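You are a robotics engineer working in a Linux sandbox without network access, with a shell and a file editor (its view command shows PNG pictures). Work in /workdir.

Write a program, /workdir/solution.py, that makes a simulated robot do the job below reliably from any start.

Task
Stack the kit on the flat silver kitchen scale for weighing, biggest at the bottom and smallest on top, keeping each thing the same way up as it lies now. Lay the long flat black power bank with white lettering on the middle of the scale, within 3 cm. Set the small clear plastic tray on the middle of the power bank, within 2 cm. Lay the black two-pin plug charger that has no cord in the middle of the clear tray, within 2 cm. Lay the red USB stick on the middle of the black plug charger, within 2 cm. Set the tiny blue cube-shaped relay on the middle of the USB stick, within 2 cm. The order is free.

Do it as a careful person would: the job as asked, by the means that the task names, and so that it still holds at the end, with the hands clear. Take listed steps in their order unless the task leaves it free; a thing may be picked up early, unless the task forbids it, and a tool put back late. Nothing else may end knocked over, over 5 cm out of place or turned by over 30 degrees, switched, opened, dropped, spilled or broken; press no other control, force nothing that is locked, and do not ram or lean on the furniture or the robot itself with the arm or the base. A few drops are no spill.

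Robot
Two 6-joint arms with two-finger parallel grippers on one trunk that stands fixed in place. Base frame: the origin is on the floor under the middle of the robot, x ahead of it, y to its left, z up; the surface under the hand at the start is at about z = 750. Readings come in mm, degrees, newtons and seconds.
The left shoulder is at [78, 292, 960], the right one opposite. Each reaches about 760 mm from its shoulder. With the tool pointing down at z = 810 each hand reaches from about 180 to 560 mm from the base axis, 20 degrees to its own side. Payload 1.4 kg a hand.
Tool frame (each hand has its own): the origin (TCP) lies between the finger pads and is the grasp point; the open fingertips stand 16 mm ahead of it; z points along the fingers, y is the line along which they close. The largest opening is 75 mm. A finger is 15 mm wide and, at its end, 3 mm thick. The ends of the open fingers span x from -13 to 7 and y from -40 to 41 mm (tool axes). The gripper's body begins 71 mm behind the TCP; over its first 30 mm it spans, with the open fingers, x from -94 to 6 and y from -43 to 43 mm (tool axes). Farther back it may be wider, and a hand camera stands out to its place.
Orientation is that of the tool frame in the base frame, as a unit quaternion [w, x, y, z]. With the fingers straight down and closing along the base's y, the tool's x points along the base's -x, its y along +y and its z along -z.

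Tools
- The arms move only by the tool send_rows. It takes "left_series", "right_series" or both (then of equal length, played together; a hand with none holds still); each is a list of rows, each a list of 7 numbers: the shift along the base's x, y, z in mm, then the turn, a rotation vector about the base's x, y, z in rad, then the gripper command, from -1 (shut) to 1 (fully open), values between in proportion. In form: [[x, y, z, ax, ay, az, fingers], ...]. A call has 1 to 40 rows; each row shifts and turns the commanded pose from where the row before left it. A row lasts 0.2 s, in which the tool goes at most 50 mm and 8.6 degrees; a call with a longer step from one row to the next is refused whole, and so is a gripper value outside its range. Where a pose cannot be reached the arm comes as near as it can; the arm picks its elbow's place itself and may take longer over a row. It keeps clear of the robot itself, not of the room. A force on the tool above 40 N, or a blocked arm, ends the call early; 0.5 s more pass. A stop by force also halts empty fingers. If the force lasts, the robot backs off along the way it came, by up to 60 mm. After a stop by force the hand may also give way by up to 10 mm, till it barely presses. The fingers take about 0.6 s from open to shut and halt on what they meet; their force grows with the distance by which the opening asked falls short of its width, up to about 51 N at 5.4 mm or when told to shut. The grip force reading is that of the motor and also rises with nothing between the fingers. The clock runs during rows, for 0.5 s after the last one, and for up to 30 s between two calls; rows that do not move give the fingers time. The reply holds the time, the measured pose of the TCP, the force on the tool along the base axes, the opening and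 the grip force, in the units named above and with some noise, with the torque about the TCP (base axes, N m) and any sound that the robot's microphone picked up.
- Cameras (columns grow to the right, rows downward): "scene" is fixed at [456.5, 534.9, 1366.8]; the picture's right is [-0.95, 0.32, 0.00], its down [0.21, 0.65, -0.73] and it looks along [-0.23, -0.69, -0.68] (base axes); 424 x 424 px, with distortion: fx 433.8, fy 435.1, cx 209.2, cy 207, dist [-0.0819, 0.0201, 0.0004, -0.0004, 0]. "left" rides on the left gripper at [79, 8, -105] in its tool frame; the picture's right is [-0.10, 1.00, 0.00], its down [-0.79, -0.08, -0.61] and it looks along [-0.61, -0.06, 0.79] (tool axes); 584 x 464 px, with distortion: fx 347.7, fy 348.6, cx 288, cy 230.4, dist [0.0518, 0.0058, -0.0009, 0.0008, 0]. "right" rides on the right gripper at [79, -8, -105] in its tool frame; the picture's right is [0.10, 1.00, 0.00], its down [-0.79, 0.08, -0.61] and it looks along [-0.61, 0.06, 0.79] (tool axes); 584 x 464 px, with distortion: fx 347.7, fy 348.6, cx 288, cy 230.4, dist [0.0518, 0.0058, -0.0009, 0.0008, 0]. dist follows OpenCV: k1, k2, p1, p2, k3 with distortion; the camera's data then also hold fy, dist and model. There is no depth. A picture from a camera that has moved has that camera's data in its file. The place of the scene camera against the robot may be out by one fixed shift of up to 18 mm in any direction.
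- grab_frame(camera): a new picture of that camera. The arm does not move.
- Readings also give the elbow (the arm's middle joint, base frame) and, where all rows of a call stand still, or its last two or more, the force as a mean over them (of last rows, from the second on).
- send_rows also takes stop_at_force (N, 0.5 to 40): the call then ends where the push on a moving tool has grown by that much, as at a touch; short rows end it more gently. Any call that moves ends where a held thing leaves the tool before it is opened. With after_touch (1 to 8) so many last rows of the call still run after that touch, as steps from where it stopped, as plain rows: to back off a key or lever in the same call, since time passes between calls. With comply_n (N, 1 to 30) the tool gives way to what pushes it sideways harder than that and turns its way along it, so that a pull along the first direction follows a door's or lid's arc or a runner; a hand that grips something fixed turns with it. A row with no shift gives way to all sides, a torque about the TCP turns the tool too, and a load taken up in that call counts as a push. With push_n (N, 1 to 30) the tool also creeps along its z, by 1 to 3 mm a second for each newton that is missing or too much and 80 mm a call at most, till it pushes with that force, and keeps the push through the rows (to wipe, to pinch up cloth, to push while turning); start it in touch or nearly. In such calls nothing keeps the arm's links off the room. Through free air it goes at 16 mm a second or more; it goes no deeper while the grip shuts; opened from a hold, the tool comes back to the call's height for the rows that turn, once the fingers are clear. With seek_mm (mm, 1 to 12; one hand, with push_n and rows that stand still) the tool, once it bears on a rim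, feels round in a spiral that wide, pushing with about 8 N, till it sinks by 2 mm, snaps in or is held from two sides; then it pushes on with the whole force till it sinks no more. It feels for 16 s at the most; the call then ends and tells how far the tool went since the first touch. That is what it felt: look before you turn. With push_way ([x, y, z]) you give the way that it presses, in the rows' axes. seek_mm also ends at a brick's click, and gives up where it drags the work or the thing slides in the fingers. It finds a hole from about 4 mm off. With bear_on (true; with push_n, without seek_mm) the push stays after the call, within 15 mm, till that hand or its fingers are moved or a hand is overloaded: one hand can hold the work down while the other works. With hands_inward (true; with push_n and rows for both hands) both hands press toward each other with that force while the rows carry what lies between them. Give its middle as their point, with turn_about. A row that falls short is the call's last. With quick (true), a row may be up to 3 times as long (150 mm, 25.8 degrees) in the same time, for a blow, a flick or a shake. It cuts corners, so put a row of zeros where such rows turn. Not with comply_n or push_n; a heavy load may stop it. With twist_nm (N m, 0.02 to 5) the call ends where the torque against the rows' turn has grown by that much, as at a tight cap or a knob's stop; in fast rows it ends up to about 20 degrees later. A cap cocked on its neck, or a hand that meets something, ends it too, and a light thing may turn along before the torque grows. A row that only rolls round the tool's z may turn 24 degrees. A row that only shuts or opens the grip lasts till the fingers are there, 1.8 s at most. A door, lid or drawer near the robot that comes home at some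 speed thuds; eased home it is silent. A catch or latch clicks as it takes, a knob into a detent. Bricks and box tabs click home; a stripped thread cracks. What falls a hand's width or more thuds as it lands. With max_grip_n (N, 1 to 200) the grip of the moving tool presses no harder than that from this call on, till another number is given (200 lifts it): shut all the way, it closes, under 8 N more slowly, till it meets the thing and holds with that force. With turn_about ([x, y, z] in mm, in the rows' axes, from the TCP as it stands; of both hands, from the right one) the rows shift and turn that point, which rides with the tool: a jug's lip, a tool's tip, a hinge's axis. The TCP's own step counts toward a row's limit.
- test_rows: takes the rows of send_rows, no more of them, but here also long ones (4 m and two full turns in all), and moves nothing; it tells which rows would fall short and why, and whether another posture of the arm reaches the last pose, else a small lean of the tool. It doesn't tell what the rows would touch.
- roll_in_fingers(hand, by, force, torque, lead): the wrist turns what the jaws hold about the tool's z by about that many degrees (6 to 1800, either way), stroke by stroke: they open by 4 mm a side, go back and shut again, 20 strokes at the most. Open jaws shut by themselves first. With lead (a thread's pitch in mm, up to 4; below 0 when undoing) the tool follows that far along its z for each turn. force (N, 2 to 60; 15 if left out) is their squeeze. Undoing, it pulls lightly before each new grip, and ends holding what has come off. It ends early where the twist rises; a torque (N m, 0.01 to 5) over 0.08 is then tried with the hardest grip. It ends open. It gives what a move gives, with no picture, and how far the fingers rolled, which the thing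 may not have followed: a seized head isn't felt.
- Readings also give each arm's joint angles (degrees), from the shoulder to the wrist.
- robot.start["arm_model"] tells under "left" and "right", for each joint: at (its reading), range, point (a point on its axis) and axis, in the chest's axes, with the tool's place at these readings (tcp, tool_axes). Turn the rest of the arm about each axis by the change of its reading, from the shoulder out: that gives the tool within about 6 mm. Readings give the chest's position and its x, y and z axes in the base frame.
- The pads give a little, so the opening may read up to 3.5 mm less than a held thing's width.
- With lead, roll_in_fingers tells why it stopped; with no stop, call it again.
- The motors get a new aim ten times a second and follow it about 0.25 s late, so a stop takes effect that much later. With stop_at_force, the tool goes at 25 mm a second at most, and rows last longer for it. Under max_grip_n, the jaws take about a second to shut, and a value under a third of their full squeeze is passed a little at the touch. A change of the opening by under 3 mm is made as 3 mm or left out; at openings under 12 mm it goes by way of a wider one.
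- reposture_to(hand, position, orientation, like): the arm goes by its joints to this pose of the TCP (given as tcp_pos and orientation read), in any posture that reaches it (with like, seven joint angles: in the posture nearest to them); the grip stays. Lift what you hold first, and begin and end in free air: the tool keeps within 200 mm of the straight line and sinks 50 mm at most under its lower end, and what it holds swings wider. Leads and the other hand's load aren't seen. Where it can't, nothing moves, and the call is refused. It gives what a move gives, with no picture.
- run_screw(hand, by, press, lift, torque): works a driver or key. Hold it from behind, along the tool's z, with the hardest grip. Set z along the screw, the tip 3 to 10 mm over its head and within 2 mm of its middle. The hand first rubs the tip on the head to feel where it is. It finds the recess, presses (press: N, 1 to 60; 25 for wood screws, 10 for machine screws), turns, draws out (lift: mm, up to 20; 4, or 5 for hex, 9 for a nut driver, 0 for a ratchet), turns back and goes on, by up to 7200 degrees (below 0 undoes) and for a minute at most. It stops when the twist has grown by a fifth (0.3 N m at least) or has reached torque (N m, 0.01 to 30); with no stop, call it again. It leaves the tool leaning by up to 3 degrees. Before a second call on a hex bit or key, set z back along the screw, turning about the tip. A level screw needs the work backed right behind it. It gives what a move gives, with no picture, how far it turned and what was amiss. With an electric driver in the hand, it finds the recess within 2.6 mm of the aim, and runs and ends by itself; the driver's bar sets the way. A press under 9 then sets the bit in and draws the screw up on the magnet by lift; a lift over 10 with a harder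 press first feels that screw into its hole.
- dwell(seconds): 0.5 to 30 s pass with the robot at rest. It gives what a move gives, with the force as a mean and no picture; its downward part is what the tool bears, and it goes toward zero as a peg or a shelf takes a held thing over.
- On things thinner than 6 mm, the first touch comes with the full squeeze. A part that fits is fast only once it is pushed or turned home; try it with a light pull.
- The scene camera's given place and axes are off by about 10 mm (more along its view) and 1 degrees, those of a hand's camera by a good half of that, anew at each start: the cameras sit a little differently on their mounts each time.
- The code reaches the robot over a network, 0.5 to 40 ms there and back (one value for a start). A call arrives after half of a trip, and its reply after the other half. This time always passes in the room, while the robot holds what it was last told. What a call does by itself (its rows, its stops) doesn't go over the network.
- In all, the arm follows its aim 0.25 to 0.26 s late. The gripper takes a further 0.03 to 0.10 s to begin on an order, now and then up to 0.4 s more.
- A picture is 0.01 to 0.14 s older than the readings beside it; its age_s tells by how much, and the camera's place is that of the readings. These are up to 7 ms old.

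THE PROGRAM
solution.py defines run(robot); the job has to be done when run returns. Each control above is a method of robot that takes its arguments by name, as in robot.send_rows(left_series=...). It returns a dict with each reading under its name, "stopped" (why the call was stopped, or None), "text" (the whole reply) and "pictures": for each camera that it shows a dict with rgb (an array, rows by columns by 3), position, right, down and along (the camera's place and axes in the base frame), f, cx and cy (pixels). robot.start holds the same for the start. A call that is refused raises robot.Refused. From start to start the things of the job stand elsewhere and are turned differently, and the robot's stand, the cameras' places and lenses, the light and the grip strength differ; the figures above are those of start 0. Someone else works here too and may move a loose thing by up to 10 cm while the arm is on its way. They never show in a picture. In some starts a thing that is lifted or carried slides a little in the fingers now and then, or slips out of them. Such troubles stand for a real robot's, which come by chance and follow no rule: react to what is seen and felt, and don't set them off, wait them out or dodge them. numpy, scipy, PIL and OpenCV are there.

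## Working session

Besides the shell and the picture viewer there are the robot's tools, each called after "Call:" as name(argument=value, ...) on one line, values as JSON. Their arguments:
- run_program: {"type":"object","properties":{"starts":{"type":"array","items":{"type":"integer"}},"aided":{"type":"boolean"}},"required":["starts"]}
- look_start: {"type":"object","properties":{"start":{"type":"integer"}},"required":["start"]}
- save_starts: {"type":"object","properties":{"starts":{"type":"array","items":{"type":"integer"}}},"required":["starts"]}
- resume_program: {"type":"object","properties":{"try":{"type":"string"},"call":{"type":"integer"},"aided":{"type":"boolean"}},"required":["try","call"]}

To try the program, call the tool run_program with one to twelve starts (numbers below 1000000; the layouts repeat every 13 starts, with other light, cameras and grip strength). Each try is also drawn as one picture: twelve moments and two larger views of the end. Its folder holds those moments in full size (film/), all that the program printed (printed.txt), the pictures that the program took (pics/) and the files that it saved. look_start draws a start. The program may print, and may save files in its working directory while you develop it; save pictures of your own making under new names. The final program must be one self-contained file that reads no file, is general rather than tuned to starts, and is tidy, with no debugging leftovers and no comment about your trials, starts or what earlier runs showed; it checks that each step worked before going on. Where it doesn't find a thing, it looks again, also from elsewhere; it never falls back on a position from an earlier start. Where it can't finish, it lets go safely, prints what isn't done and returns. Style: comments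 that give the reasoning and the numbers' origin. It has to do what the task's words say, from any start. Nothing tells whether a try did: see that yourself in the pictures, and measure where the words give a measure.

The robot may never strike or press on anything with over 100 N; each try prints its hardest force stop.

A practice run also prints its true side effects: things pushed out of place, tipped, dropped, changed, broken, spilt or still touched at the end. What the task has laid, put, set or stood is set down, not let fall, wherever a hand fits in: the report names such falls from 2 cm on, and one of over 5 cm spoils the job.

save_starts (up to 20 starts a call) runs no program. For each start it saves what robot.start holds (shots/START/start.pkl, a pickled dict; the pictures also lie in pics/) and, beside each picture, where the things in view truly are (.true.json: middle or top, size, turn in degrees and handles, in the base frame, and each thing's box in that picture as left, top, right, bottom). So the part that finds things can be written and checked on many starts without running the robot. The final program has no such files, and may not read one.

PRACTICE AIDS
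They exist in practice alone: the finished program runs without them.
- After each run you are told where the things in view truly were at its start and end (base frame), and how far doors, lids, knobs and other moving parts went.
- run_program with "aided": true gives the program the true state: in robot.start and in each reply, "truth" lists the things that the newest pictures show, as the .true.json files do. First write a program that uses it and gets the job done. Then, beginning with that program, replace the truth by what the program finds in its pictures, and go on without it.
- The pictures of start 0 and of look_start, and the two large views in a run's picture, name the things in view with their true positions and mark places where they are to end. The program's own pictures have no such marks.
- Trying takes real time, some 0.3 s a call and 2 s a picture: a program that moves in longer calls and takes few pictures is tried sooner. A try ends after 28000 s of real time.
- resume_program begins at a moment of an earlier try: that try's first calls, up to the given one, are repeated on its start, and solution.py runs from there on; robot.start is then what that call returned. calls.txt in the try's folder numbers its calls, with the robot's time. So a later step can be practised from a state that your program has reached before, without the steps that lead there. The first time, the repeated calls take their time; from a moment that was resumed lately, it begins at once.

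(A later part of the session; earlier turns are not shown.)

Call:
run_program(starts=[80,93,106,82,95,108,72,73,74,75], aided=true)

```text
start 80: the program ran to its end; ended at 534 s after 309 calls; force stops 0; side effects: none; picture: runs/019_start80/film.png
truly, at the start (base frame, mm): power bank middle [529.0, 56.0, 758.0], turned -90.0 degrees; kitchen scale middle [447.0, -156.0, 759.0], turned -41.0 degrees; small clear tray middle [488.0, 214.0, 762.0], turned -90.0 degrees; plug charger middle [371.0, 106.0, 762.0], turned -90.0 degrees; usb stick middle [403.0, 270.0, 754.0], turned -90.0 degrees; relay middle [427.0, 424.0, 758.0], turned -88.0 degrees; kitchen scale tare button middle [433.0, -257.0, 769.0], slid to -0.0 (shut 0.0, open 2.0); circuit board middle [655.0, -445.0, 762.0], turned -86.0 degrees; wide clear box lid middle [475.0, 581.0, 928.0], turned -89.0 degrees; steel dish middle [682.0, -320.0, 766.0], turned -90.0 degrees; wide clear box middle [475.0, 581.0, 850.0], turned -89.0 degrees; cell charger middle [675.0, -185.0, 764.0], turned -95.0 degrees; circuit board middle [765.0, -425.0, 762.0], turned -103.0 degrees; iron rest middle [709.0, -620.0, 778.0], turned -90.0 degrees; solder reel stand middle [760.0, -525.0, 775.0], turned -83.0 degrees; brass wool pot middle [645.0, -710.0, 768.0], turned -90.0 degrees
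truly, at the end (base frame, mm): power bank middle [448.0, -159.0, 776.0], turned -131.0 degrees; kitchen scale middle [447.0, -156.0, 759.0], turned -41.0 degrees; small clear tray middle [449.0, -158.0, 796.0], turned 138.0 degrees; plug charger middle [452.0, -160.0, 800.0], turned -42.0 degrees; usb stick middle [448.0, -155.0, 816.0], turned 138.0 degrees; relay middle [451.0, -158.0, 829.0], turned 139.0 degrees; wide clear box lid middle [475.0, 581.0, 928.0], turned -89.0 degrees; kitchen scale tare button middle [433.0, -257.0, 769.0], slid to -0.0 (shut 0.0, open 2.0); wide clear box middle [475.0, 581.0, 850.0], turned -89.0 degrees
truly, parts that move: kitchen scale tare button slides from 0 (shut) to 2 (open) mm: -0 at the start, -0 to -0 on the way, -0 at the end; keypad double zero key slides from 0 (shut) to 3 (open) mm: -0 at the start, -0 to -0 on the way, -0 at the end; keypad dot key slides from 0 (shut) to 3 (open) mm: -0 at the start, -0 to -0 on the way, -0 at the end; keypad ok key slides from 0 (shut) to 3 (open) mm: -0 at the start, -0 to -0 on the way, -0 at the end; keypad zero key slides from 0 (shut) to 3 (open) mm: -0 at the start, -0 to -0 on the way, -0 at the end; keypad three key slides from 0 (shut) to 3 (open) mm: -0 at the start, -0 to -0 on the way, -0 at the end; forward arrow key slides from 0 (shut) to 3 (open) mm: -0 at the start, -0 to -0 on the way, -0 at the end; down arrow key slides from 0 (shut) to 3 (open) mm: -0 at the start, -0 to -0 on the way, -0 at the end

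start 93: the program ran to its end; ended at 587 s after 344 calls; force stops 0; side effects: none; picture: runs/019_start93/film.png
truly, at the start (base frame, mm): power bank middle [529.0, 56.0, 758.0], turned -90.0 degrees; kitchen scale middle [447.0, -156.0, 759.0], turned -41.0 degrees; small clear tray middle [488.0, 214.0, 762.0], turned -90.0 degrees; plug charger middle [371.0, 106.0, 762.0], turned -90.0 degrees; usb stick middle [403.0, 270.0, 754.0], turned -90.0 degrees; relay middle [427.0, 424.0, 758.0], turned -88.0 degrees; kitchen scale tare button middle [433.0, -257.0, 769.0], slid to -0.0 (shut 0.0, open 2.0); circuit board middle [655.0, -445.0, 762.0], turned -86.0 degrees; steel dish middle [682.0, -320.0, 766.0], turned -90.0 degrees; wide clear box lid middle [475.0, 581.0, 928.0], turned -89.0 degrees; cell charger middle [675.0, -185.0, 764.0], turned -95.0 degrees; charger switch middle [710.0, -222.0, 774.0], turned to -0.0 degrees (shut 0.0, open 40.0); circuit board middle [765.0, -425.0, 762.0], turned -103.0 degrees; solder reel middle [735.0, -525.0, 773.0], turned -90.0 degrees; wide clear box middle [475.0, 581.0, 850.0], turned -89.0 degrees; iron rest middle [709.0, -620.0, 778.0], turned -90.0 degrees
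truly, at the end (base frame, mm): power bank middle [449.0, -158.0, 776.0], turned -131.0 degrees; kitchen scale middle [447.0, -156.0, 759.0], turned -41.0 degrees; small clear tray middle [448.0, -159.0, 796.0], turned 139.0 degrees; plug charger middle [451.0, -160.0, 800.0], turned -42.0 degrees; usb stick middle [446.0, -156.0, 816.0], turned 138.0 degrees; relay middle [448.0, -159.0, 829.0], turned 139.0 degrees; wide clear box lid middle [475.0, 581.0, 928.0], turned -89.0 degrees; kitchen scale tare button middle [433.0, -257.0, 769.0], slid to -0.0 (shut 0.0, open 2.0); wide clear box middle [475.0, 581.0, 850.0], turned -89.0 degrees
truly, parts that move: kitchen scale tare button slides from 0 (shut) to 2 (open) mm: -0 at the start, -0 to -0 on the way, -0 at the end; charger switch turns from 0 (shut) to 40 (open) degrees: -0 at the start, -0 to -0 on the way, -0 at the end; keypad double zero key slides from 0 (shut) to 3 (open) mm: -0 at the start, -0 to -0 on the way, -0 at the end; keypad dot key slides from 0 (shut) to 3 (open) mm: -0 at the start, -0 to -0 on the way, -0 at the end; keypad ok key slides from 0 (shut) to 3 (open) mm: -0 at the start, -0 to -0 on the way, -0 at the end; keypad zero key slides from 0 (shut) to 3 (open) mm: -0 at the start, -0 to -0 on the way, -0 at the end; keypad three key slides from 0 (shut) to 3 (open) mm: -0 at the start, -0 to -0 on the way, -0 at the end; forward arrow key slides from 0 (shut) to 3 (open) mm: -0 at the start, -0 to -0 on the way, -0 at the end
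Trouble: the power bank is not where it was

start 106: the program ran to its end; ended at 623 s after 351 calls; force stops 0; side effects: none; picture: runs/019_start106/film.png
truly, at the start (base frame, mm): power bank middle [529.0, 56.0, 758.0], turned -90.0 degrees; kitchen scale middle [447.0, -156.0, 759.0], turned -41.0 degrees; small clear tray middle [488.0, 214.0, 762.0], turned -90.0 degrees; plug charger middle [371.0, 106.0, 762.0], turned -90.0 degrees; usb stick middle [403.0, 270.0, 754.0], turned -90.0 degrees; relay middle [427.0, 424.0, 758.0], turned -88.0 degrees; kitchen scale tare button middle [433.0, -257.0, 769.0], slid to -0.0 (shut 0.0, open 2.0); wide clear box lid middle [475.0, 581.0, 928.0], turned -89.0 degrees; wide clear box middle [475.0, 581.0, 850.0], turned -89.0 degrees; circuit board middle [655.0, -445.0, 762.0], turned -86.0 degrees; pliers middle [650.0, 225.0, 758.0], turned -76.0 degrees; keypad double zero key middle [644.0, 352.0, 770.0], slid to -0.0 (shut 0.0, open 3.0); keypad dot key middle [644.0, 371.0, 770.0], slid to -0.0 (shut 0.0, open 3.0); steel dish middle [682.0, -320.0, 766.0], turned -90.0 degrees; keypad zero key middle [644.0, 400.0, 770.0], slid to -0.0 (shut 0.0, open 3.0); keypad ok key middle [663.0, 353.0, 770.0], slid to -0.0 (shut 0.0, open 3.0)
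truly, at the end (base frame, mm): power bank middle [448.0, -158.0, 776.0], turned 49.0 degrees; kitchen scale middle [447.0, -156.0, 759.0], turned -41.0 degrees; small clear tray middle [448.0, -159.0, 796.0], turned 139.0 degrees; plug charger middle [451.0, -160.0, 800.0], turned -41.0 degrees; usb stick middle [447.0, -156.0, 816.0], turned 139.0 degrees; relay middle [449.0, -159.0, 829.0], turned 140.0 degrees; wide clear box lid middle [475.0, 581.0, 928.0], turned -89.0 degrees; kitchen scale tare button middle [433.0, -257.0, 769.0], slid to -0.0 (shut 0.0, open 2.0); wide clear box middle [475.0, 581.0, 850.0], turned -89.0 degrees
truly, parts that move: kitchen scale tare button slides from 0 (shut) to 2 (open) mm: -0 at the start, -0 to -0 on the way, -0 at the end; keypad double zero key slides from 0 (shut) to 3 (open) mm: -0 at the start, -0 to -0 on the way, -0 at the end; keypad dot key slides from 0 (shut) to 3 (open) mm: -0 at the start, -0 to -0 on the way, -0 at the end; keypad zero key slides from 0 (shut) to 3 (open) mm: -0 at the start, -0 to -0 on the way, -0 at the end; keypad ok key slides from 0 (shut) to 3 (open) mm: -0 at the start, -0 to -0 on the way, -0 at the end; keypad three key slides from 0 (shut) to 3 (open) mm: -0 at the start, -0 to -0 on the way, -0 at the end; forward arrow key slides from 0 (shut) to 3 (open) mm: -0 at the start, -0 to -0 on the way, -0 at the end; down arrow key slides from 0 (shut) to 3 (open) mm: -0 at the start, -0 to -0 on the way, -0 at the end
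Trouble: the power bank is not where it was

start 82: the program ran to its end; ended at 549 s after 307 calls; force stops 0; side effects: none; picture: runs/019_start82/film.png
truly, at the start (base frame, mm): power bank middle [407.0, -112.0, 758.0], turned -90.0 degrees; kitchen scale middle [398.0, -256.0, 759.0], turned 97.0 degrees; small clear tray middle [441.0, 145.0, 762.0], turned -90.0 degrees; plug charger middle [300.0, 112.0, 762.0], turned -90.0 degrees; usb stick middle [420.0, 314.0, 754.0], turned -90.0 degrees; relay middle [432.0, 367.0, 758.0], turned -159.0 degrees; circuit board middle [605.0, -495.0, 762.0], turned -86.0 degrees; wide clear box lid middle [425.0, 531.0, 928.0], turned -89.0 degrees; steel dish middle [632.0, -370.0, 766.0], turned -90.0 degrees; kitchen scale tare button middle [477.0, -191.0, 769.0], slid to -0.0 (shut 0.0, open 2.0); wide clear box middle [425.0, 531.0, 850.0], turned -89.0 degrees; keypad double zero key middle [594.0, 302.0, 770.0], slid to -0.0 (shut 0.0, open 3.0); keypad dot key middle [594.0, 321.0, 770.0], slid to -0.0 (shut 0.0, open 3.0); keypad zero key middle [594.0, 350.0, 770.0], slid to -0.0 (shut 0.0, open 3.0); pliers middle [600.0, 175.0, 758.0], turned -76.0 degrees; forward arrow key middle [593.0, 383.0, 770.0], slid to -0.0 (shut 0.0, open 3.0)
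truly, at the end (base frame, mm): power bank middle [398.0, -254.0, 776.0], turned -83.0 degrees; kitchen scale middle [398.0, -256.0, 759.0], turned 97.0 degrees; small clear tray middle [398.0, -254.0, 796.0], turned 7.0 degrees; plug charger middle [401.0, -253.0, 800.0], turned 7.0 degrees; usb stick middle [394.0, -254.0, 816.0], turned -173.0 degrees; relay middle [399.0, -254.0, 829.0], turned -173.0 degrees; wide clear box lid middle [425.0, 531.0, 928.0], turned -89.0 degrees; wide clear box middle [425.0, 531.0, 850.0], turned -89.0 degrees; kitchen scale tare button middle [477.0, -191.0, 769.0], slid to -0.0 (shut 0.0, open 2.0)
truly, parts that move: kitchen scale tare button slides from 0 (shut) to 2 (open) mm: -0 at the start, -0 to -0 on the way, -0 at the end; keypad double zero key slides from 0 (shut) to 3 (open) mm: -0 at the start, -0 to -0 on the way, -0 at the end; keypad dot key slides from 0 (shut) to 3 (open) mm: -0 at the start, -0 to -0 on the way, -0 at the end; keypad zero key slides from 0 (shut) to 3 (open) mm: -0 at the start, -0 to -0 on the way, -0 at the end; forward arrow key slides from 0 (shut) to 3 (open) mm: -0 at the start, -0 to -0 on the way, -0 at the end; charger switch turns from 0 (shut) to 40 (open) degrees: -0 at the start, -0 to -0 on the way, -0 at the end; keypad ok key slides from 0 (shut) to 3 (open) mm: -0 at the start, -0 to -0 on the way, -0 at the end; keypad three key slides from 0 (shut) to 3 (open) mm: -0 at the start, -0 to -0 on the way, -0 at the end

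start 95: the program ran to its end; ended at 607 s after 351 calls; force stops 0; side effects: none; picture: runs/019_start95/film.png
truly, at the start (base frame, mm): power bank middle [407.0, -112.0, 758.0], turned -90.0 degrees; kitchen scale middle [398.0, -256.0, 759.0], turned 97.0 degrees; small clear tray middle [441.0, 145.0, 762.0], turned -90.0 degrees; plug charger middle [300.0, 112.0, 762.0], turned -90.0 degrees; usb stick middle [420.0, 314.0, 754.0], turned -90.0 degrees; relay middle [432.0, 367.0, 758.0], turned -159.0 degrees; wide clear box lid middle [425.0, 531.0, 928.0], turned -89.0 degrees; wide clear box middle [425.0, 531.0, 850.0], turned -89.0 degrees; keypad double zero key middle [594.0, 302.0, 770.0], slid to -0.0 (shut 0.0, open 3.0); keypad dot key middle [594.0, 321.0, 770.0], slid to -0.0 (shut 0.0, open 3.0); pliers middle [600.0, 175.0, 758.0], turned -76.0 degrees; keypad zero key middle [594.0, 350.0, 770.0], slid to -0.0 (shut 0.0, open 3.0); keypad ok key middle [613.0, 303.0, 770.0], slid to -0.0 (shut 0.0, open 3.0); kitchen scale tare button middle [477.0, -191.0, 769.0], slid to -0.0 (shut 0.0, open 2.0); forward arrow key middle [593.0, 383.0, 770.0], slid to -0.0 (shut 0.0, open 3.0); keypad three key middle [613.0, 322.0, 770.0], slid to -0.0 (shut 0.0, open 3.0)
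truly, at the end (base frame, mm): power bank middle [399.0, -256.0, 776.0], turned -83.0 degrees; kitchen scale middle [398.0, -256.0, 759.0], turned 97.0 degrees; small clear tray middle [399.0, -257.0, 796.0], turned 8.0 degrees; plug charger middle [396.0, -257.0, 800.0], turned -172.0 degrees; usb stick middle [396.0, -256.0, 816.0], turned -173.0 degrees; relay middle [398.0, -257.0, 829.0], turned 98.0 degrees; wide clear box lid middle [425.0, 531.0, 928.0], turned -89.0 degrees; wide clear box middle [425.0, 531.0, 850.0], turned -89.0 degrees; kitchen scale tare button middle [477.0, -191.0, 769.0], slid to -0.0 (shut 0.0, open 2.0)
truly, parts that move: keypad double zero key slides from 0 (shut) to 3 (open) mm: -0 at the start, -0 to -0 on the way, -0 at the end; keypad dot key slides from 0 (shut) to 3 (open) mm: -0 at the start, -0 to -0 on the way, -0 at the end; keypad zero key slides from 0 (shut) to 3 (open) mm: -0 at the start, -0 to -0 on the way, -0 at the end; keypad ok key slides from 0 (shut) to 3 (open) mm: -0 at the start, -0 to -0 on the way, -0 at the end; kitchen scale tare button slides from 0 (shut) to 2 (open) mm: -0 at the start, -0 to -0 on the way, -0 at the end; forward arrow key slides from 0 (shut) to 3 (open) mm: -0 at the start, -0 to -0 on the way, -0 at the end; keypad three key slides from 0 (shut) to 3 (open) mm: -0 at the start, -0 to -0 on the way, -0 at the end; charger switch turns from 0 (shut) to 40 (open) degrees: -0 at the start, -0 to -0 on the way, -0 at the end
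Trouble: the power bank is not where it was

start 108: the program ran to its end; ended at 582 s after 326 calls; force stops 0; side effects: none; picture: runs/019_start108/film.png
truly, at the start (base frame, mm): power bank middle [407.0, -112.0, 758.0], turned -90.0 degrees; kitchen scale middle [398.0, -256.0, 759.0], turned 97.0 degrees; small clear tray middle [441.0, 145.0, 762.0], turned -90.0 degrees; plug charger middle [300.0, 112.0, 762.0], turned -90.0 degrees; usb stick middle [420.0, 314.0, 754.0], turned -90.0 degrees; relay middle [432.0, 367.0, 758.0], turned -159.0 degrees; kitchen scale tare button middle [477.0, -191.0, 769.0], slid to -0.0 (shut 0.0, open 2.0); wide clear box lid middle [425.0, 531.0, 928.0], turned -89.0 degrees; keypad double zero key middle [594.0, 302.0, 770.0], slid to -0.0 (shut 0.0, open 3.0); pliers middle [600.0, 175.0, 758.0], turned -76.0 degrees; keypad dot key middle [594.0, 321.0, 770.0], slid to -0.0 (shut 0.0, open 3.0); keypad zero key middle [594.0, 350.0, 770.0], slid to -0.0 (shut 0.0, open 3.0); keypad ok key middle [613.0, 303.0, 770.0], slid to -0.0 (shut 0.0, open 3.0); keypad three key middle [613.0, 322.0, 770.0], slid to -0.0 (shut 0.0, open 3.0); wide clear box middle [425.0, 531.0, 850.0], turned -89.0 degrees; keypad two key middle [613.0, 341.0, 770.0], slid to -0.0 (shut 0.0, open 3.0)
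truly, at the end (base frame, mm): power bank middle [398.0, -258.0, 776.0], turned -173.0 degrees; kitchen scale middle [398.0, -256.0, 759.0], turned 97.0 degrees; small clear tray middle [401.0, -257.0, 796.0], turned -83.0 degrees; plug charger middle [403.0, -260.0, 800.0], turned -83.0 degrees; usb stick middle [402.0, -253.0, 816.0], turned 96.0 degrees; relay middle [403.0, -255.0, 829.0], turned -83.0 degrees; wide clear box lid middle [425.0, 531.0, 928.0], turned -89.0 degrees; wide clear box middle [425.0, 531.0, 850.0], turned -89.0 degrees; kitchen scale tare button middle [477.0, -191.0, 769.0], slid to -0.0 (shut 0.0, open 2.0)
truly, parts that move: kitchen scale tare button slides from 0 (shut) to 2 (open) mm: -0 at the start, -0 to -0 on the way, -0 at the end; keypad double zero key slides from 0 (shut) to 3 (open) mm: -0 at the start, -0 to -0 on the way, -0 at the end; keypad dot key slides from 0 (shut) to 3 (open) mm: -0 at the start, -0 to -0 on the way, -0 at the end; keypad zero key slides from 0 (shut) to 3 (open) mm: -0 at the start, -0 to -0 on the way, -0 at the end; keypad ok key slides from 0 (shut) to 3 (open) mm: -0 at the start, -0 to -0 on the way, -0 at the end; keypad three key slides from 0 (shut) to 3 (open) mm: -0 at the start, -0 to -0 on the way, -0 at the end; keypad two key slides from 0 (shut) to 3 (open) mm: -0 at the start, -0 to -0 on the way, -0 at the end; test button slides from 0 (shut) to 3 (open) mm: -0 at the start, -0 to -0 on the way, -0 at the end

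start 72: the program ran to its end; ended at 763 s after 434 calls; force stops 0; side effects: none; picture: runs/019_start72/film.png
truly, at the start (base frame, mm): power bank middle [379.0, 63.0, 758.0], turned -90.0 degrees; kitchen scale middle [414.0, -127.0, 759.0], turned 108.0 degrees; small clear tray middle [477.0, 183.0, 762.0], turned -90.0 degrees; plug charger middle [355.0, 175.0, 762.0], turned -90.0 degrees; usb stick middle [304.0, 256.0, 754.0], turned -90.0 degrees; relay middle [514.0, 378.0, 758.0], turned 24.0 degrees; wide clear box lid middle [425.0, 581.0, 928.0], turned -89.0 degrees; wide clear box middle [425.0, 581.0, 850.0], turned -89.0 degrees; keypad double zero key middle [594.0, 352.0, 770.0], slid to -0.0 (shut 0.0, open 3.0); circuit board middle [605.0, -445.0, 762.0], turned -86.0 degrees; pliers middle [600.0, 225.0, 758.0], turned -76.0 degrees; keypad dot key middle [594.0, 371.0, 770.0], slid to -0.0 (shut 0.0, open 3.0); keypad zero key middle [594.0, 400.0, 770.0], slid to -0.0 (shut 0.0, open 3.0); keypad ok key middle [613.0, 353.0, 770.0], slid to -0.0 (shut 0.0, open 3.0); steel dish middle [632.0, -320.0, 766.0], turned -90.0 degrees; keypad three key middle [613.0, 372.0, 770.0], slid to -0.0 (shut 0.0, open 3.0)
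truly, at the end (base frame, mm): power bank middle [415.0, -128.0, 776.0], turned -72.0 degrees; kitchen scale middle [414.0, -127.0, 759.0], turned 108.0 degrees; small clear tray middle [414.0, -129.0, 796.0], turned 18.0 degrees; plug charger middle [417.0, -124.0, 800.0], turned 18.0 degrees; usb stick middle [410.0, -125.0, 816.0], turned -162.0 degrees; relay middle [412.0, -125.0, 829.0], turned 108.0 degrees; wide clear box lid middle [425.0, 581.0, 928.0], turned -89.0 degrees; wide clear box middle [425.0, 581.0, 850.0], turned -89.0 degrees
truly, parts that move: keypad double zero key slides from 0 (shut) to 3 (open) mm: -0 at the start, -0 to -0 on the way, -0 at the end; keypad dot key slides from 0 (shut) to 3 (open) mm: -0 at the start, -0 to -0 on the way, -0 at the end; keypad zero key slides from 0 (shut) to 3 (open) mm: -0 at the start, -0 to -0 on the way, -0 at the end; keypad ok key slides from 0 (shut) to 3 (open) mm: -0 at the start, -0 to -0 on the way, -0 at the end; keypad three key slides from 0 (shut) to 3 (open) mm: -0 at the start, -0 to -0 on the way, -0 at the end; kitchen scale tare button slides from 0 (shut) to 2 (open) mm: -0 at the start, -0 to -0 on the way, -0 at the end; charger switch turns from 0 (shut) to 40 (open) degrees: -0 at the start, -0 to -0 on the way, -0 at the end; forward arrow key slides from 0 (shut) to 3 (open) mm: -0 at the start, -0 to -0 on the way, -0 at the end
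Trouble: the right arm stopped: stopped in row 4 (right hand): the held thing left the tool; the commanded pose is now the measured one
Trouble: the left arm stopped: stopped in row 13 (left hand): the held thing left the tool; the commanded pose is now the measured one
Trouble: the right arm stopped: stopped in row 6 (right hand): the held thing left the tool; the commanded pose is now the measured one

start 73: the program ran to its end; ended at 481 s after 263 calls; force stops 0; side effects: none; picture: runs/019_start73/film.png
truly, at the start (base frame, mm): power bank middle [380.0, -40.0, 758.0], turned -90.0 degrees; kitchen scale middle [380.0, -220.0, 759.0], turned -90.0 degrees; small clear tray middle [440.0, 100.0, 762.0], turned -90.0 degrees; plug charger middle [320.0, 80.0, 762.0], turned -90.0 degrees; usb stick middle [300.0, 190.0, 754.0], turned -90.0 degrees; relay middle [410.0, 210.0, 758.0], turned -90.0 degrees; kitchen scale tare button middle [294.0, -275.0, 769.0], slid to -0.0 (shut 0.0, open 2.0); wide clear box lid middle [375.0, 481.0, 928.0], turned -89.0 degrees; circuit board middle [555.0, -545.0, 762.0], turned -86.0 degrees; steel dish middle [582.0, -420.0, 766.0], turned -90.0 degrees; keypad double zero key middle [544.0, 252.0, 770.0], slid to -0.0 (shut 0.0, open 3.0); keypad dot key middle [544.0, 271.0, 770.0], slid to -0.0 (shut 0.0, open 3.0); wide clear box middle [375.0, 481.0, 850.0], turned -89.0 degrees; keypad zero key middle [544.0, 300.0, 770.0], slid to -0.0 (shut 0.0, open 3.0); keypad ok key middle [563.0, 253.0, 770.0], slid to -0.0 (shut 0.0, open 3.0); keypad three key middle [563.0, 272.0, 770.0], slid to -0.0 (shut 0.0, open 3.0)
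truly, at the end (base frame, mm): power bank middle [381.0, -220.0, 776.0], turned -90.0 degrees; kitchen scale middle [380.0, -220.0, 759.0], turned -90.0 degrees; small clear tray middle [381.0, -221.0, 796.0], turned 0.0 degrees; plug charger middle [383.0, -219.0, 800.0], turned 0.0 degrees; usb stick middle [381.0, -219.0, 816.0], turned 1.0 degrees; relay middle [379.0, -220.0, 829.0], turned 91.0 degrees; kitchen scale tare button middle [294.0, -275.0, 769.0], slid to -0.0 (shut 0.0, open 2.0)
truly, parts that move: kitchen scale tare button slides from 0 (shut) to 2 (open) mm: -0 at the start, -0 to -0 on the way, -0 at the end; keypad double zero key slides from 0 (shut) to 3 (open) mm: -0 at the start, -0 to -0 on the way, -0 at the end; keypad dot key slides from 0 (shut) to 3 (open) mm: -0 at the start, -0 to -0 on the way, -0 at the end; keypad zero key slides from 0 (shut) to 3 (open) mm: -0 at the start, -0 to -0 on the way, -0 at the end; keypad ok key slides from 0 (shut) to 3 (open) mm: -0 at the start, -0 to -0 on the way, -0 at the end; keypad three key slides from 0 (shut) to 3 (open) mm: -0 at the start, -0 to -0 on the way, -0 at the end; charger switch turns from 0 (shut) to 40 (open) degrees: -0 at the start, -0 to -0 on the way, -0 at the end; test button slides from 0 (shut) to 3 (open) mm: -0 at the start, -0 to -0 on the way, -0 at the end
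Trouble: the clear tray lies otherwise than was planned for

start 74: the program ran to its end; ended at 562 s after 309 calls; force stops 0; side effects: none; picture: runs/019_start74/film.png
truly, at the start (base frame, mm): power bank middle [430.0, -40.0, 758.0], turned -90.0 degrees; kitchen scale middle [430.0, -220.0, 759.0], turned -90.0 degrees; small clear tray middle [490.0, 100.0, 762.0], turned -90.0 degrees; plug charger middle [370.0, 80.0, 762.0], turned -90.0 degrees; usb stick middle [350.0, 190.0, 754.0], turned -90.0 degrees; relay middle [460.0, 210.0, 758.0], turned -90.0 degrees; kitchen scale tare button middle [344.0, -275.0, 769.0], slid to -0.0 (shut 0.0, open 2.0); wide clear box lid middle [425.0, 481.0, 928.0], turned -89.0 degrees; wide clear box middle [425.0, 481.0, 850.0], turned -89.0 degrees; keypad double zero key middle [594.0, 252.0, 770.0], slid to -0.0 (shut 0.0, open 3.0); keypad dot key middle [594.0, 271.0, 770.0], slid to -0.0 (shut 0.0, open 3.0); keypad zero key middle [594.0, 300.0, 770.0], slid to -0.0 (shut 0.0, open 3.0); forward arrow key middle [593.0, 333.0, 770.0], slid to -0.0 (shut 0.0, open 3.0); keypad ok key middle [613.0, 253.0, 770.0], slid to -0.0 (shut 0.0, open 3.0); keypad three key middle [613.0, 272.0, 770.0], slid to -0.0 (shut 0.0, open 3.0); keypad two key middle [613.0, 291.0, 770.0], slid to -0.0 (shut 0.0, open 3.0)
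truly, at the end (base frame, mm): power bank middle [430.0, -224.0, 776.0], turned 180.0 degrees; kitchen scale middle [430.0, -220.0, 759.0], turned -90.0 degrees; small clear tray middle [430.0, -220.0, 796.0], turned -91.0 degrees; plug charger middle [432.0, -224.0, 800.0], turned -91.0 degrees; usb stick middle [432.0, -216.0, 816.0], turned 89.0 degrees; relay middle [433.0, -220.0, 829.0], turned 90.0 degrees; wide clear box lid middle [425.0, 481.0, 928.0], turned -89.0 degrees; kitchen scale tare button middle [344.0, -275.0, 769.0], slid to -0.0 (shut 0.0, open 2.0); wide clear box middle [425.0, 481.0, 850.0], turned -89.0 degrees
truly, parts that move: kitchen scale tare button slides from 0 (shut) to 2 (open) mm: -0 at the start, -0 to -0 on the way, -0 at the end; keypad double zero key slides from 0 (shut) to 3 (open) mm: -0 at the start, -0 to -0 on the way, -0 at the end; keypad dot key slides from 0 (shut) to 3 (open) mm: -0 at the start, -0 to -0 on the way, -0 at the end; keypad zero key slides from 0 (shut) to 3 (open) mm: -0 at the start, -0 to -0 on the way, -0 at the end; forward arrow key slides from 0 (shut) to 3 (open) mm: -0 at the start, -0 to -0 on the way, -0 at the end; keypad ok key slides from 0 (shut) to 3 (open) mm: -0 at the start, -0 to -0 on the way, -0 at the end; keypad three key slides from 0 (shut) to 3 (open) mm: -0 at the start, -0 to -0 on the way, -0 at the end; keypad two key slides from 0 (shut) to 3 (open) mm: -0 at the start, -0 to -0 on the way, -0 at the end
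Trouble: the left arm stopped: stopped in row 6 (left hand): the held thing left the tool; the commanded pose is now the measured one
Trouble: the clear tray is not where it was

start 75: the program ran to its end; ended at 570 s after 298 calls; force stops 0; side effects: none; picture: runs/019_start75/film.png
truly, at the start (base frame, mm): power bank middle [370.0, 25.0, 758.0], turned -90.0 degrees; kitchen scale middle [424.0, -223.0, 759.0], turned 95.0 degrees; small clear tray middle [512.0, 192.0, 762.0], turned -90.0 degrees; plug charger middle [320.0, 239.0, 762.0], turned -90.0 degrees; usb stick middle [293.0, 163.0, 754.0], turned -90.0 degrees; relay middle [426.0, 247.0, 758.0], turned -33.0 degrees; circuit board middle [605.0, -445.0, 762.0], turned -86.0 degrees; steel dish middle [632.0, -320.0, 766.0], turned -90.0 degrees; kitchen scale tare button middle [505.0, -161.0, 769.0], slid to -0.0 (shut 0.0, open 2.0); wide clear box middle [425.0, 581.0, 850.0], turned -89.0 degrees; keypad double zero key middle [594.0, 352.0, 770.0], slid to -0.0 (shut 0.0, open 3.0); keypad dot key middle [594.0, 371.0, 770.0], slid to -0.0 (shut 0.0, open 3.0); pliers middle [600.0, 225.0, 758.0], turned -76.0 degrees; keypad zero key middle [594.0, 400.0, 770.0], slid to -0.0 (shut 0.0, open 3.0); keypad ok key middle [613.0, 353.0, 770.0], slid to -0.0 (shut 0.0, open 3.0); keypad three key middle [613.0, 372.0, 770.0], slid to -0.0 (shut 0.0, open 3.0)
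truly, at the end (base frame, mm): power bank middle [425.0, -223.0, 776.0], turned -85.0 degrees; kitchen scale middle [424.0, -223.0, 759.0], turned 95.0 degrees; small clear tray middle [427.0, -226.0, 796.0], turned -176.0 degrees; plug charger middle [422.0, -228.0, 800.0], turned -179.0 degrees; usb stick middle [422.0, -228.0, 816.0], turned -179.0 degrees; relay middle [425.0, -228.0, 829.0], turned -89.0 degrees; wide clear box middle [425.0, 581.0, 850.0], turned -89.0 degrees
truly, parts that move: kitchen scale tare button slides from 0 (shut) to 2 (open) mm: -0 at the start, -0 to -0 on the way, -0 at the end; keypad double zero key slides from 0 (shut) to 3 (open) mm: -0 at the start, -0 to -0 on the way, -0 at the end; keypad dot key slides from 0 (shut) to 3 (open) mm: -0 at the start, -0 to -0 on the way, -0 at the end; keypad zero key slides from 0 (shut) to 3 (open) mm: -0 at the start, -0 to -0 on the way, -0 at the end; keypad ok key slides from 0 (shut) to 3 (open) mm: -0 at the start, -0 to -0 on the way, -0 at the end; keypad three key slides from 0 (shut) to 3 (open) mm: -0 at the start, -0 to -0 on the way, -0 at the end; charger switch turns from 0 (shut) to 40 (open) degrees: -0 at the start, -0 to -0 on the way, -0 at the end; test button slides from 0 (shut) to 3 (open) mm: -0 at the start, -0 to -0 on the way, -0 at the end
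Trouble: the right arm stopped: stopped in row 12 (right hand): the held thing left the tool; the commanded pose is now the measured one
Trouble: the right arm stopped: stopped in row 8 (right hand): the held thing left the tool; the commanded pose is now the measured one
```

```bash
cd /workdir && ls && wc -l src/*.py && cat build.sh
```

```text
build.sh
dev
pics
runs
shots
solution.py
src
src_016
start0
view
   89 src/00_head.py
   58 src/10_kin.py
   91 src/20_things.py
  138 src/30_view.py
  372 src/40_world.py
  169 src/45_find.py
  103 src/50_arm.py
  302 src/60_plan.py
  360 src/70_job.py
 1682 total
#!/bin/sh
cd /workdir; cat src/[0-9]*.py > solution.py; [ "$1" = final ] || cat dev/logwrap.py >> solution.py; python -c "import solution" && wc -l solution.py
```

```bash
cd /workdir && cat src/00_head.py src/10_kin.py src/20_things.py
```

```text
"""Stack the kit on the kitchen scale: power bank, clear tray, charger, USB stick, relay.

The arms' readings are off by millimetres and degrees, so the program fits the outlines of the
things, and of its own fingers, in every picture. One filter holds the things' places together
with the errors of both arms and of all cameras. Things are stacked from the bottom up. What no
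single arm can bring to the scale is passed on by way of a free spot on the desk.

Lengths are in mm. Angles are in degrees unless they are rotation vectors. Poses are 4 x 4 matrices.
"""
import collections
import contextlib
import functools
import itertools
import math
from dataclasses import dataclass

import cv2
import numpy as np

DESK = 750.0
HANDS = ("left", "right")


class Trouble(Exception):
    """A step did not work; the text says which."""


# ---------------------------------------------------------------- poses

def pose(shift=(0, 0, 0), turn=(0, 0, 0)):
    """The pose with this place and this rotation vector (degrees)."""
    T = np.eye(4)
    T[:3, :3] = cv2.Rodrigues(np.radians(np.asarray(turn, float)))[0]
    T[:3, 3] = shift
    return T


def turn_between(A, B):
    """The rotation vector (degrees, outer axes) that turns pose A to pose B."""
    return np.degrees(cv2.Rodrigues(B[:3, :3] @ A[:3, :3].T)[0].ravel())


def nudged(T, change):
    """T turned about its own origin by change[:3] and shifted by change[3:], in the outer axes."""
    out = pose(turn=change[:3]) @ T
    out[:3, 3] = T[:3, 3] + change[3:]
    return out


def difference(A, B):
    """The change that nudges pose A to pose B."""
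    return np.r_[turn_between(A, B), (B - A)[:3, 3]]


def shifted(T, shift):
    return pose(shift) @ T


def raised(T, height):
    return shifted(T, (0, 0, height))


def backed_off(T, height):
    """The tool pose drawn back along its fingers till it is that much higher."""
    return T @ pose((0, 0, height / T[2, 2]))


def apply(T, points):
    return np.asarray(points) @ T[:3, :3].T + T[:3, 3]


def yaw_of(T):
    return math.degrees(math.atan2(T[1, 0], T[0, 0]))


def level_pose(x, y, z, yaw):
    return pose((x, y, z), (0, 0, yaw))


def hand_turn(yaw, tilt=0.0, lean=0.0):
    """Fingers down with the camera behind them, looking along yaw. A tilt swings the fingertips
    forward, away from the camera; a lean swings them to the left."""
    return (pose(turn=(0, 0, yaw)) @ pose(turn=(lean, 0, 0)) @ pose(turn=(0, -tilt, 0))
            @ np.diag([-1.0, 1.0, -1.0, 1.0]))


inverse = np.linalg.inv


# ---------------------------------------------------------------- the arms' geometry

# From robot.start["arm_model"]: each of the six joints as its place in the link before it and its
# axis. Angles count from an arm that stands straight up, alike for both arms.
ARM_FOOT = {"left": (60.0, 300.0, 960.0), "right": (60.0, -300.0, 960.0)}
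LINKS = (((0, 0, 0), 2), ((20, 0, 0), 1), ((0, 0, 264), 1), ((-60, 0, 245), 1), ((0, 0, 74), 0),
         ((0, 0, 0), 2))
WRIST_TO_TCP = (43.6, 0.0, 166.4)
# The joints' ranges, less a few degrees for corrections. The elbow is straight at 13.8 degrees.
JOINT_LOW = np.array([-120, -80, 30, -84, -80, -114])
JOINT_HIGH = np.array([120, 112, 168, 84, 80, 114])


def link_poses(hand, joints):
    """The poses of the six joints and, last, of the tool."""
    T, out = pose(ARM_FOOT[hand]), []
    for (shift, axis), angle in zip(LINKS, joints):
        T = T @ pose(shift, np.eye(3)[axis] * angle)
        out.append(T)
    return out + [T @ pose(WRIST_TO_TCP)]


def joints_for(hand, T):
    """The joint angles for a tool pose, elbow up. Beyond reach, the elbow comes out straight."""
    wrist = T[:3, 3] - T[:3, :3] @ WRIST_TO_TCP - ARM_FOOT[hand]
    swing = math.atan2(wrist[1], wrist[0])
    outward = np.array([math.cos(swing), math.sin(swing), 0.0])
    across = np.array([-outward[1], outward[0], 0.0])
    x_axis, y_axis, z_axis = T[:3, :3].T
    pitch = math.atan2(z_axis @ outward, z_axis[2]) % (2 * math.pi)
    upper, fore, crank = 264.0, math.hypot(60, 245), math.atan2(60, 245)
    far = wrist @ outward - 20 - 74 * math.sin(pitch)
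    high = wrist[2] - 74 * math.cos(pitch)
    bend = math.acos(np.clip((far ** 2 + high ** 2 - upper ** 2 - fore ** 2) / (2 * upper * fore), -1, 1))
    shoulder = math.atan2(far, high) - math.atan2(fore * math.sin(bend), upper + fore * math.cos(bend))
    hinge = outward * math.cos(pitch) - np.array([0, 0, math.sin(pitch)])
    return np.degrees([swing, shoulder, bend + crank, pitch - shoulder - bend - crank,
                       -math.asin(z_axis @ across), math.atan2(-(y_axis @ hinge), x_axis @ hinge)])


@functools.lru_cache(64)
def hand_levers(hand, joints):
    """The lever (m) with which the hand's weight turns each joint."""
    *links, tool = link_poses(hand, joints)
    middle = apply(tool, (-30, 0, -100))
    return np.array([np.cross(middle - T[:3, 3], (0, 0, -0.001)) @ T[:3, axis] for T, (_, axis) in zip(links, LINKS)])


def within_range(joints, slack):
    return bool(np.all((joints >= JOINT_LOW - slack) & (joints <= JOINT_HIGH + slack)))


def read_pose(reply, hand):
    w, *v = reply[hand + "_orientation"]
    size = np.linalg.norm(v)
    return pose(reply[hand + "_tcp_pos"], np.array(v) / size * math.degrees(2 * math.atan2(size, w)))


# ---------------------------------------------------------------- the things

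def rounded_box(half_length, half_width, low, high, corner, edge):
    """Points on a box whose upright corners and level edges are rounded with these two radii."""
    points = []
    for middle, up in ((low + edge, -1), (high - edge, 1)):
        for rise, around, x, y in itertools.product(np.radians([0, 30, 60, 90]), np.radians(range(0, 91, 18)),
                                                    (1, -1), (1, -1)):
            radius = corner - edge + edge * math.cos(rise)
            points.append((x * (half_length - corner + radius * math.cos(around)),
                           y * (half_width - corner + radius * math.sin(around)),
                           middle + up * edge * math.sin(rise)))
    return np.array(points)


@dataclass(eq=False)
class Thing:
    """A thing's frame has its origin under the middle of its body, x along its length and z up."""
    name: str
    size: tuple             # length, width and height of the body, without pins or plug
    shape: tuple            # the rounded box that makes its outline in a picture
    shade: tuple            # weights of red, green and blue whose sum drops from inside the outline to outside
    tone: tuple             # its log brightness, redness and blueness against the wood beside it
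    tone_spread: tuple
    deck: float             # the height at which it carries the next thing
    tolerance: float = 20   # how far from the middle of its support the task lets it lie
    grip_yaws: tuple = (0, 180)   # 0 and 180 close the fingers across it, 90 and 270 along it
    tip_height: float = 2   # of the fingertips over its underside
    force: float = 15       # N, of the grip
    most_lean: float = 5    # of fingers that lift it; with more they hold it too loosely for that
    off_middle: tuple = ()  # other places along it where it can be taken
    clear: bool = False
    prong_length: float = 0
    prongs: tuple = ()      # (y, z) of a line on a pin or the plug, and y of the bare desk on either side of it
    prong_votes: float = 0  # above zero where the pictures show the prongs at its +x end
    parent: object = None   # what carries it: another thing, a hand's name, or None for the desk
    anchor: object = None   # its pose on the parent, before the filter's correction; None while it is lost
    last: object = None     # its pose when it was lost

    def __post_init__(self):
        self.body = rounded_box(*self.shape)
        self.low, self.high = self.body.min(0), self.body.max(0)

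    def along(self, share):
        """The pose on its underside that lies this share of the prongs' length from the middle, toward them."""
        return pose((share * math.copysign(self.prong_length, self.prong_votes), 0, 0))


def rests_on(thing):
    """The things under it."""
    return [thing.parent, *rests_on(thing.parent)] if isinstance(thing.parent, Thing) else []


def make_things():
    """The scale and the kit in the order of the stack. Sizes and colours are measured in pictures."""
    return [
        Thing("kitchen scale", (220, 170, 18), (109.3, 84.1, 11.5, 18, 19, 1),
              None, (0, -0.18, 0.2), (2, 0.12, 0.12), deck=18),
        Thing("power bank", (140, 68, 16), (69.8, 33.8, 0, 15.9, 8, 5),
              (-1, 0, 0.35), (-0.65, -0.12, 0.14), (0.5, 0.13, 0.11), deck=16, tolerance=30, force=45),
        Thing("clear tray", (85, 50, 24), (42.3, 24.8, 0, 24, 5, 0.5),
              (-0.6, 0, 1), (-0.18, -0.07, 0.12), (0.18, 0.06, 0.06), deck=4, tip_height=4, force=12,
              off_middle=(18, -18), clear=True),
        # The tray leaves the fingers no room beside the charger, so they take it by its ends, over the pins.
        Thing("plug charger", (43, 36, 24), (21.3, 17.7, 0, 23.5, 6, 3.4),
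              (-1, 0, 0.35), (-0.7, -0.1, 0.12), (0.5, 0.13, 0.11), deck=24, grip_yaws=(90, 270), tip_height=15,
              force=25, prong_length=19, prongs=((9.7, 12, 3, 16), (-9.7, 12, -3, -16))),
        Thing("USB stick", (45, 18, 9), (22.2, 9.1, 0, 9.1, 3.9, 3.6),
              (0.4, -1, 0), (-0.25, 0.6, 0.11), (0.5, 0.28, 0.12), deck=9, tip_height=1.5,
              off_middle=(12, -12), prong_length=13, prongs=((3, 6.8, -15, 15), (-3, 6.8, -15, 15))),
        Thing("relay", (19, 15.5, 15), (9.4, 7.7, 0, 15, 0.3, 0.3),
              (-1, 0, 0.8), (-0.3, -0.48, 0.66), (0.55, 0.25, 0.28), deck=15, grip_yaws=(0, 90, 180, 270),
              tip_height=3, force=12, most_lean=12),
    ]


# The tall clear box that stands on the left of the desk, with its lid: depth, width, height.
TALL_BOX = (150, 262, 212)
# The robot's platform and the feet of its arms, as boxes round the origin (from test_rows' refusals).
TRUNK = ((336, 900, 112), (260, 740, 270))

# A finger's outline as the hand's camera sees it, in tool axes with y counted from the pad (measured):
# root, knee, outer and inner corner of the tip, the tip's far corner, and the far edge's upper end.
FINGER = np.array([(10.3, 22.5, -53.6), (9.55, 6.66, -13.7), (8.35, 2.58, 15.1), (7.13, 0.2, 15.9),
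                   (-4.34, -0.06, 14.6), (-48.3, 1.2, -38.2)])


def finger(width, side):
    return (FINGER + (0, width / 2, 0)) * (1, side, 1)
```

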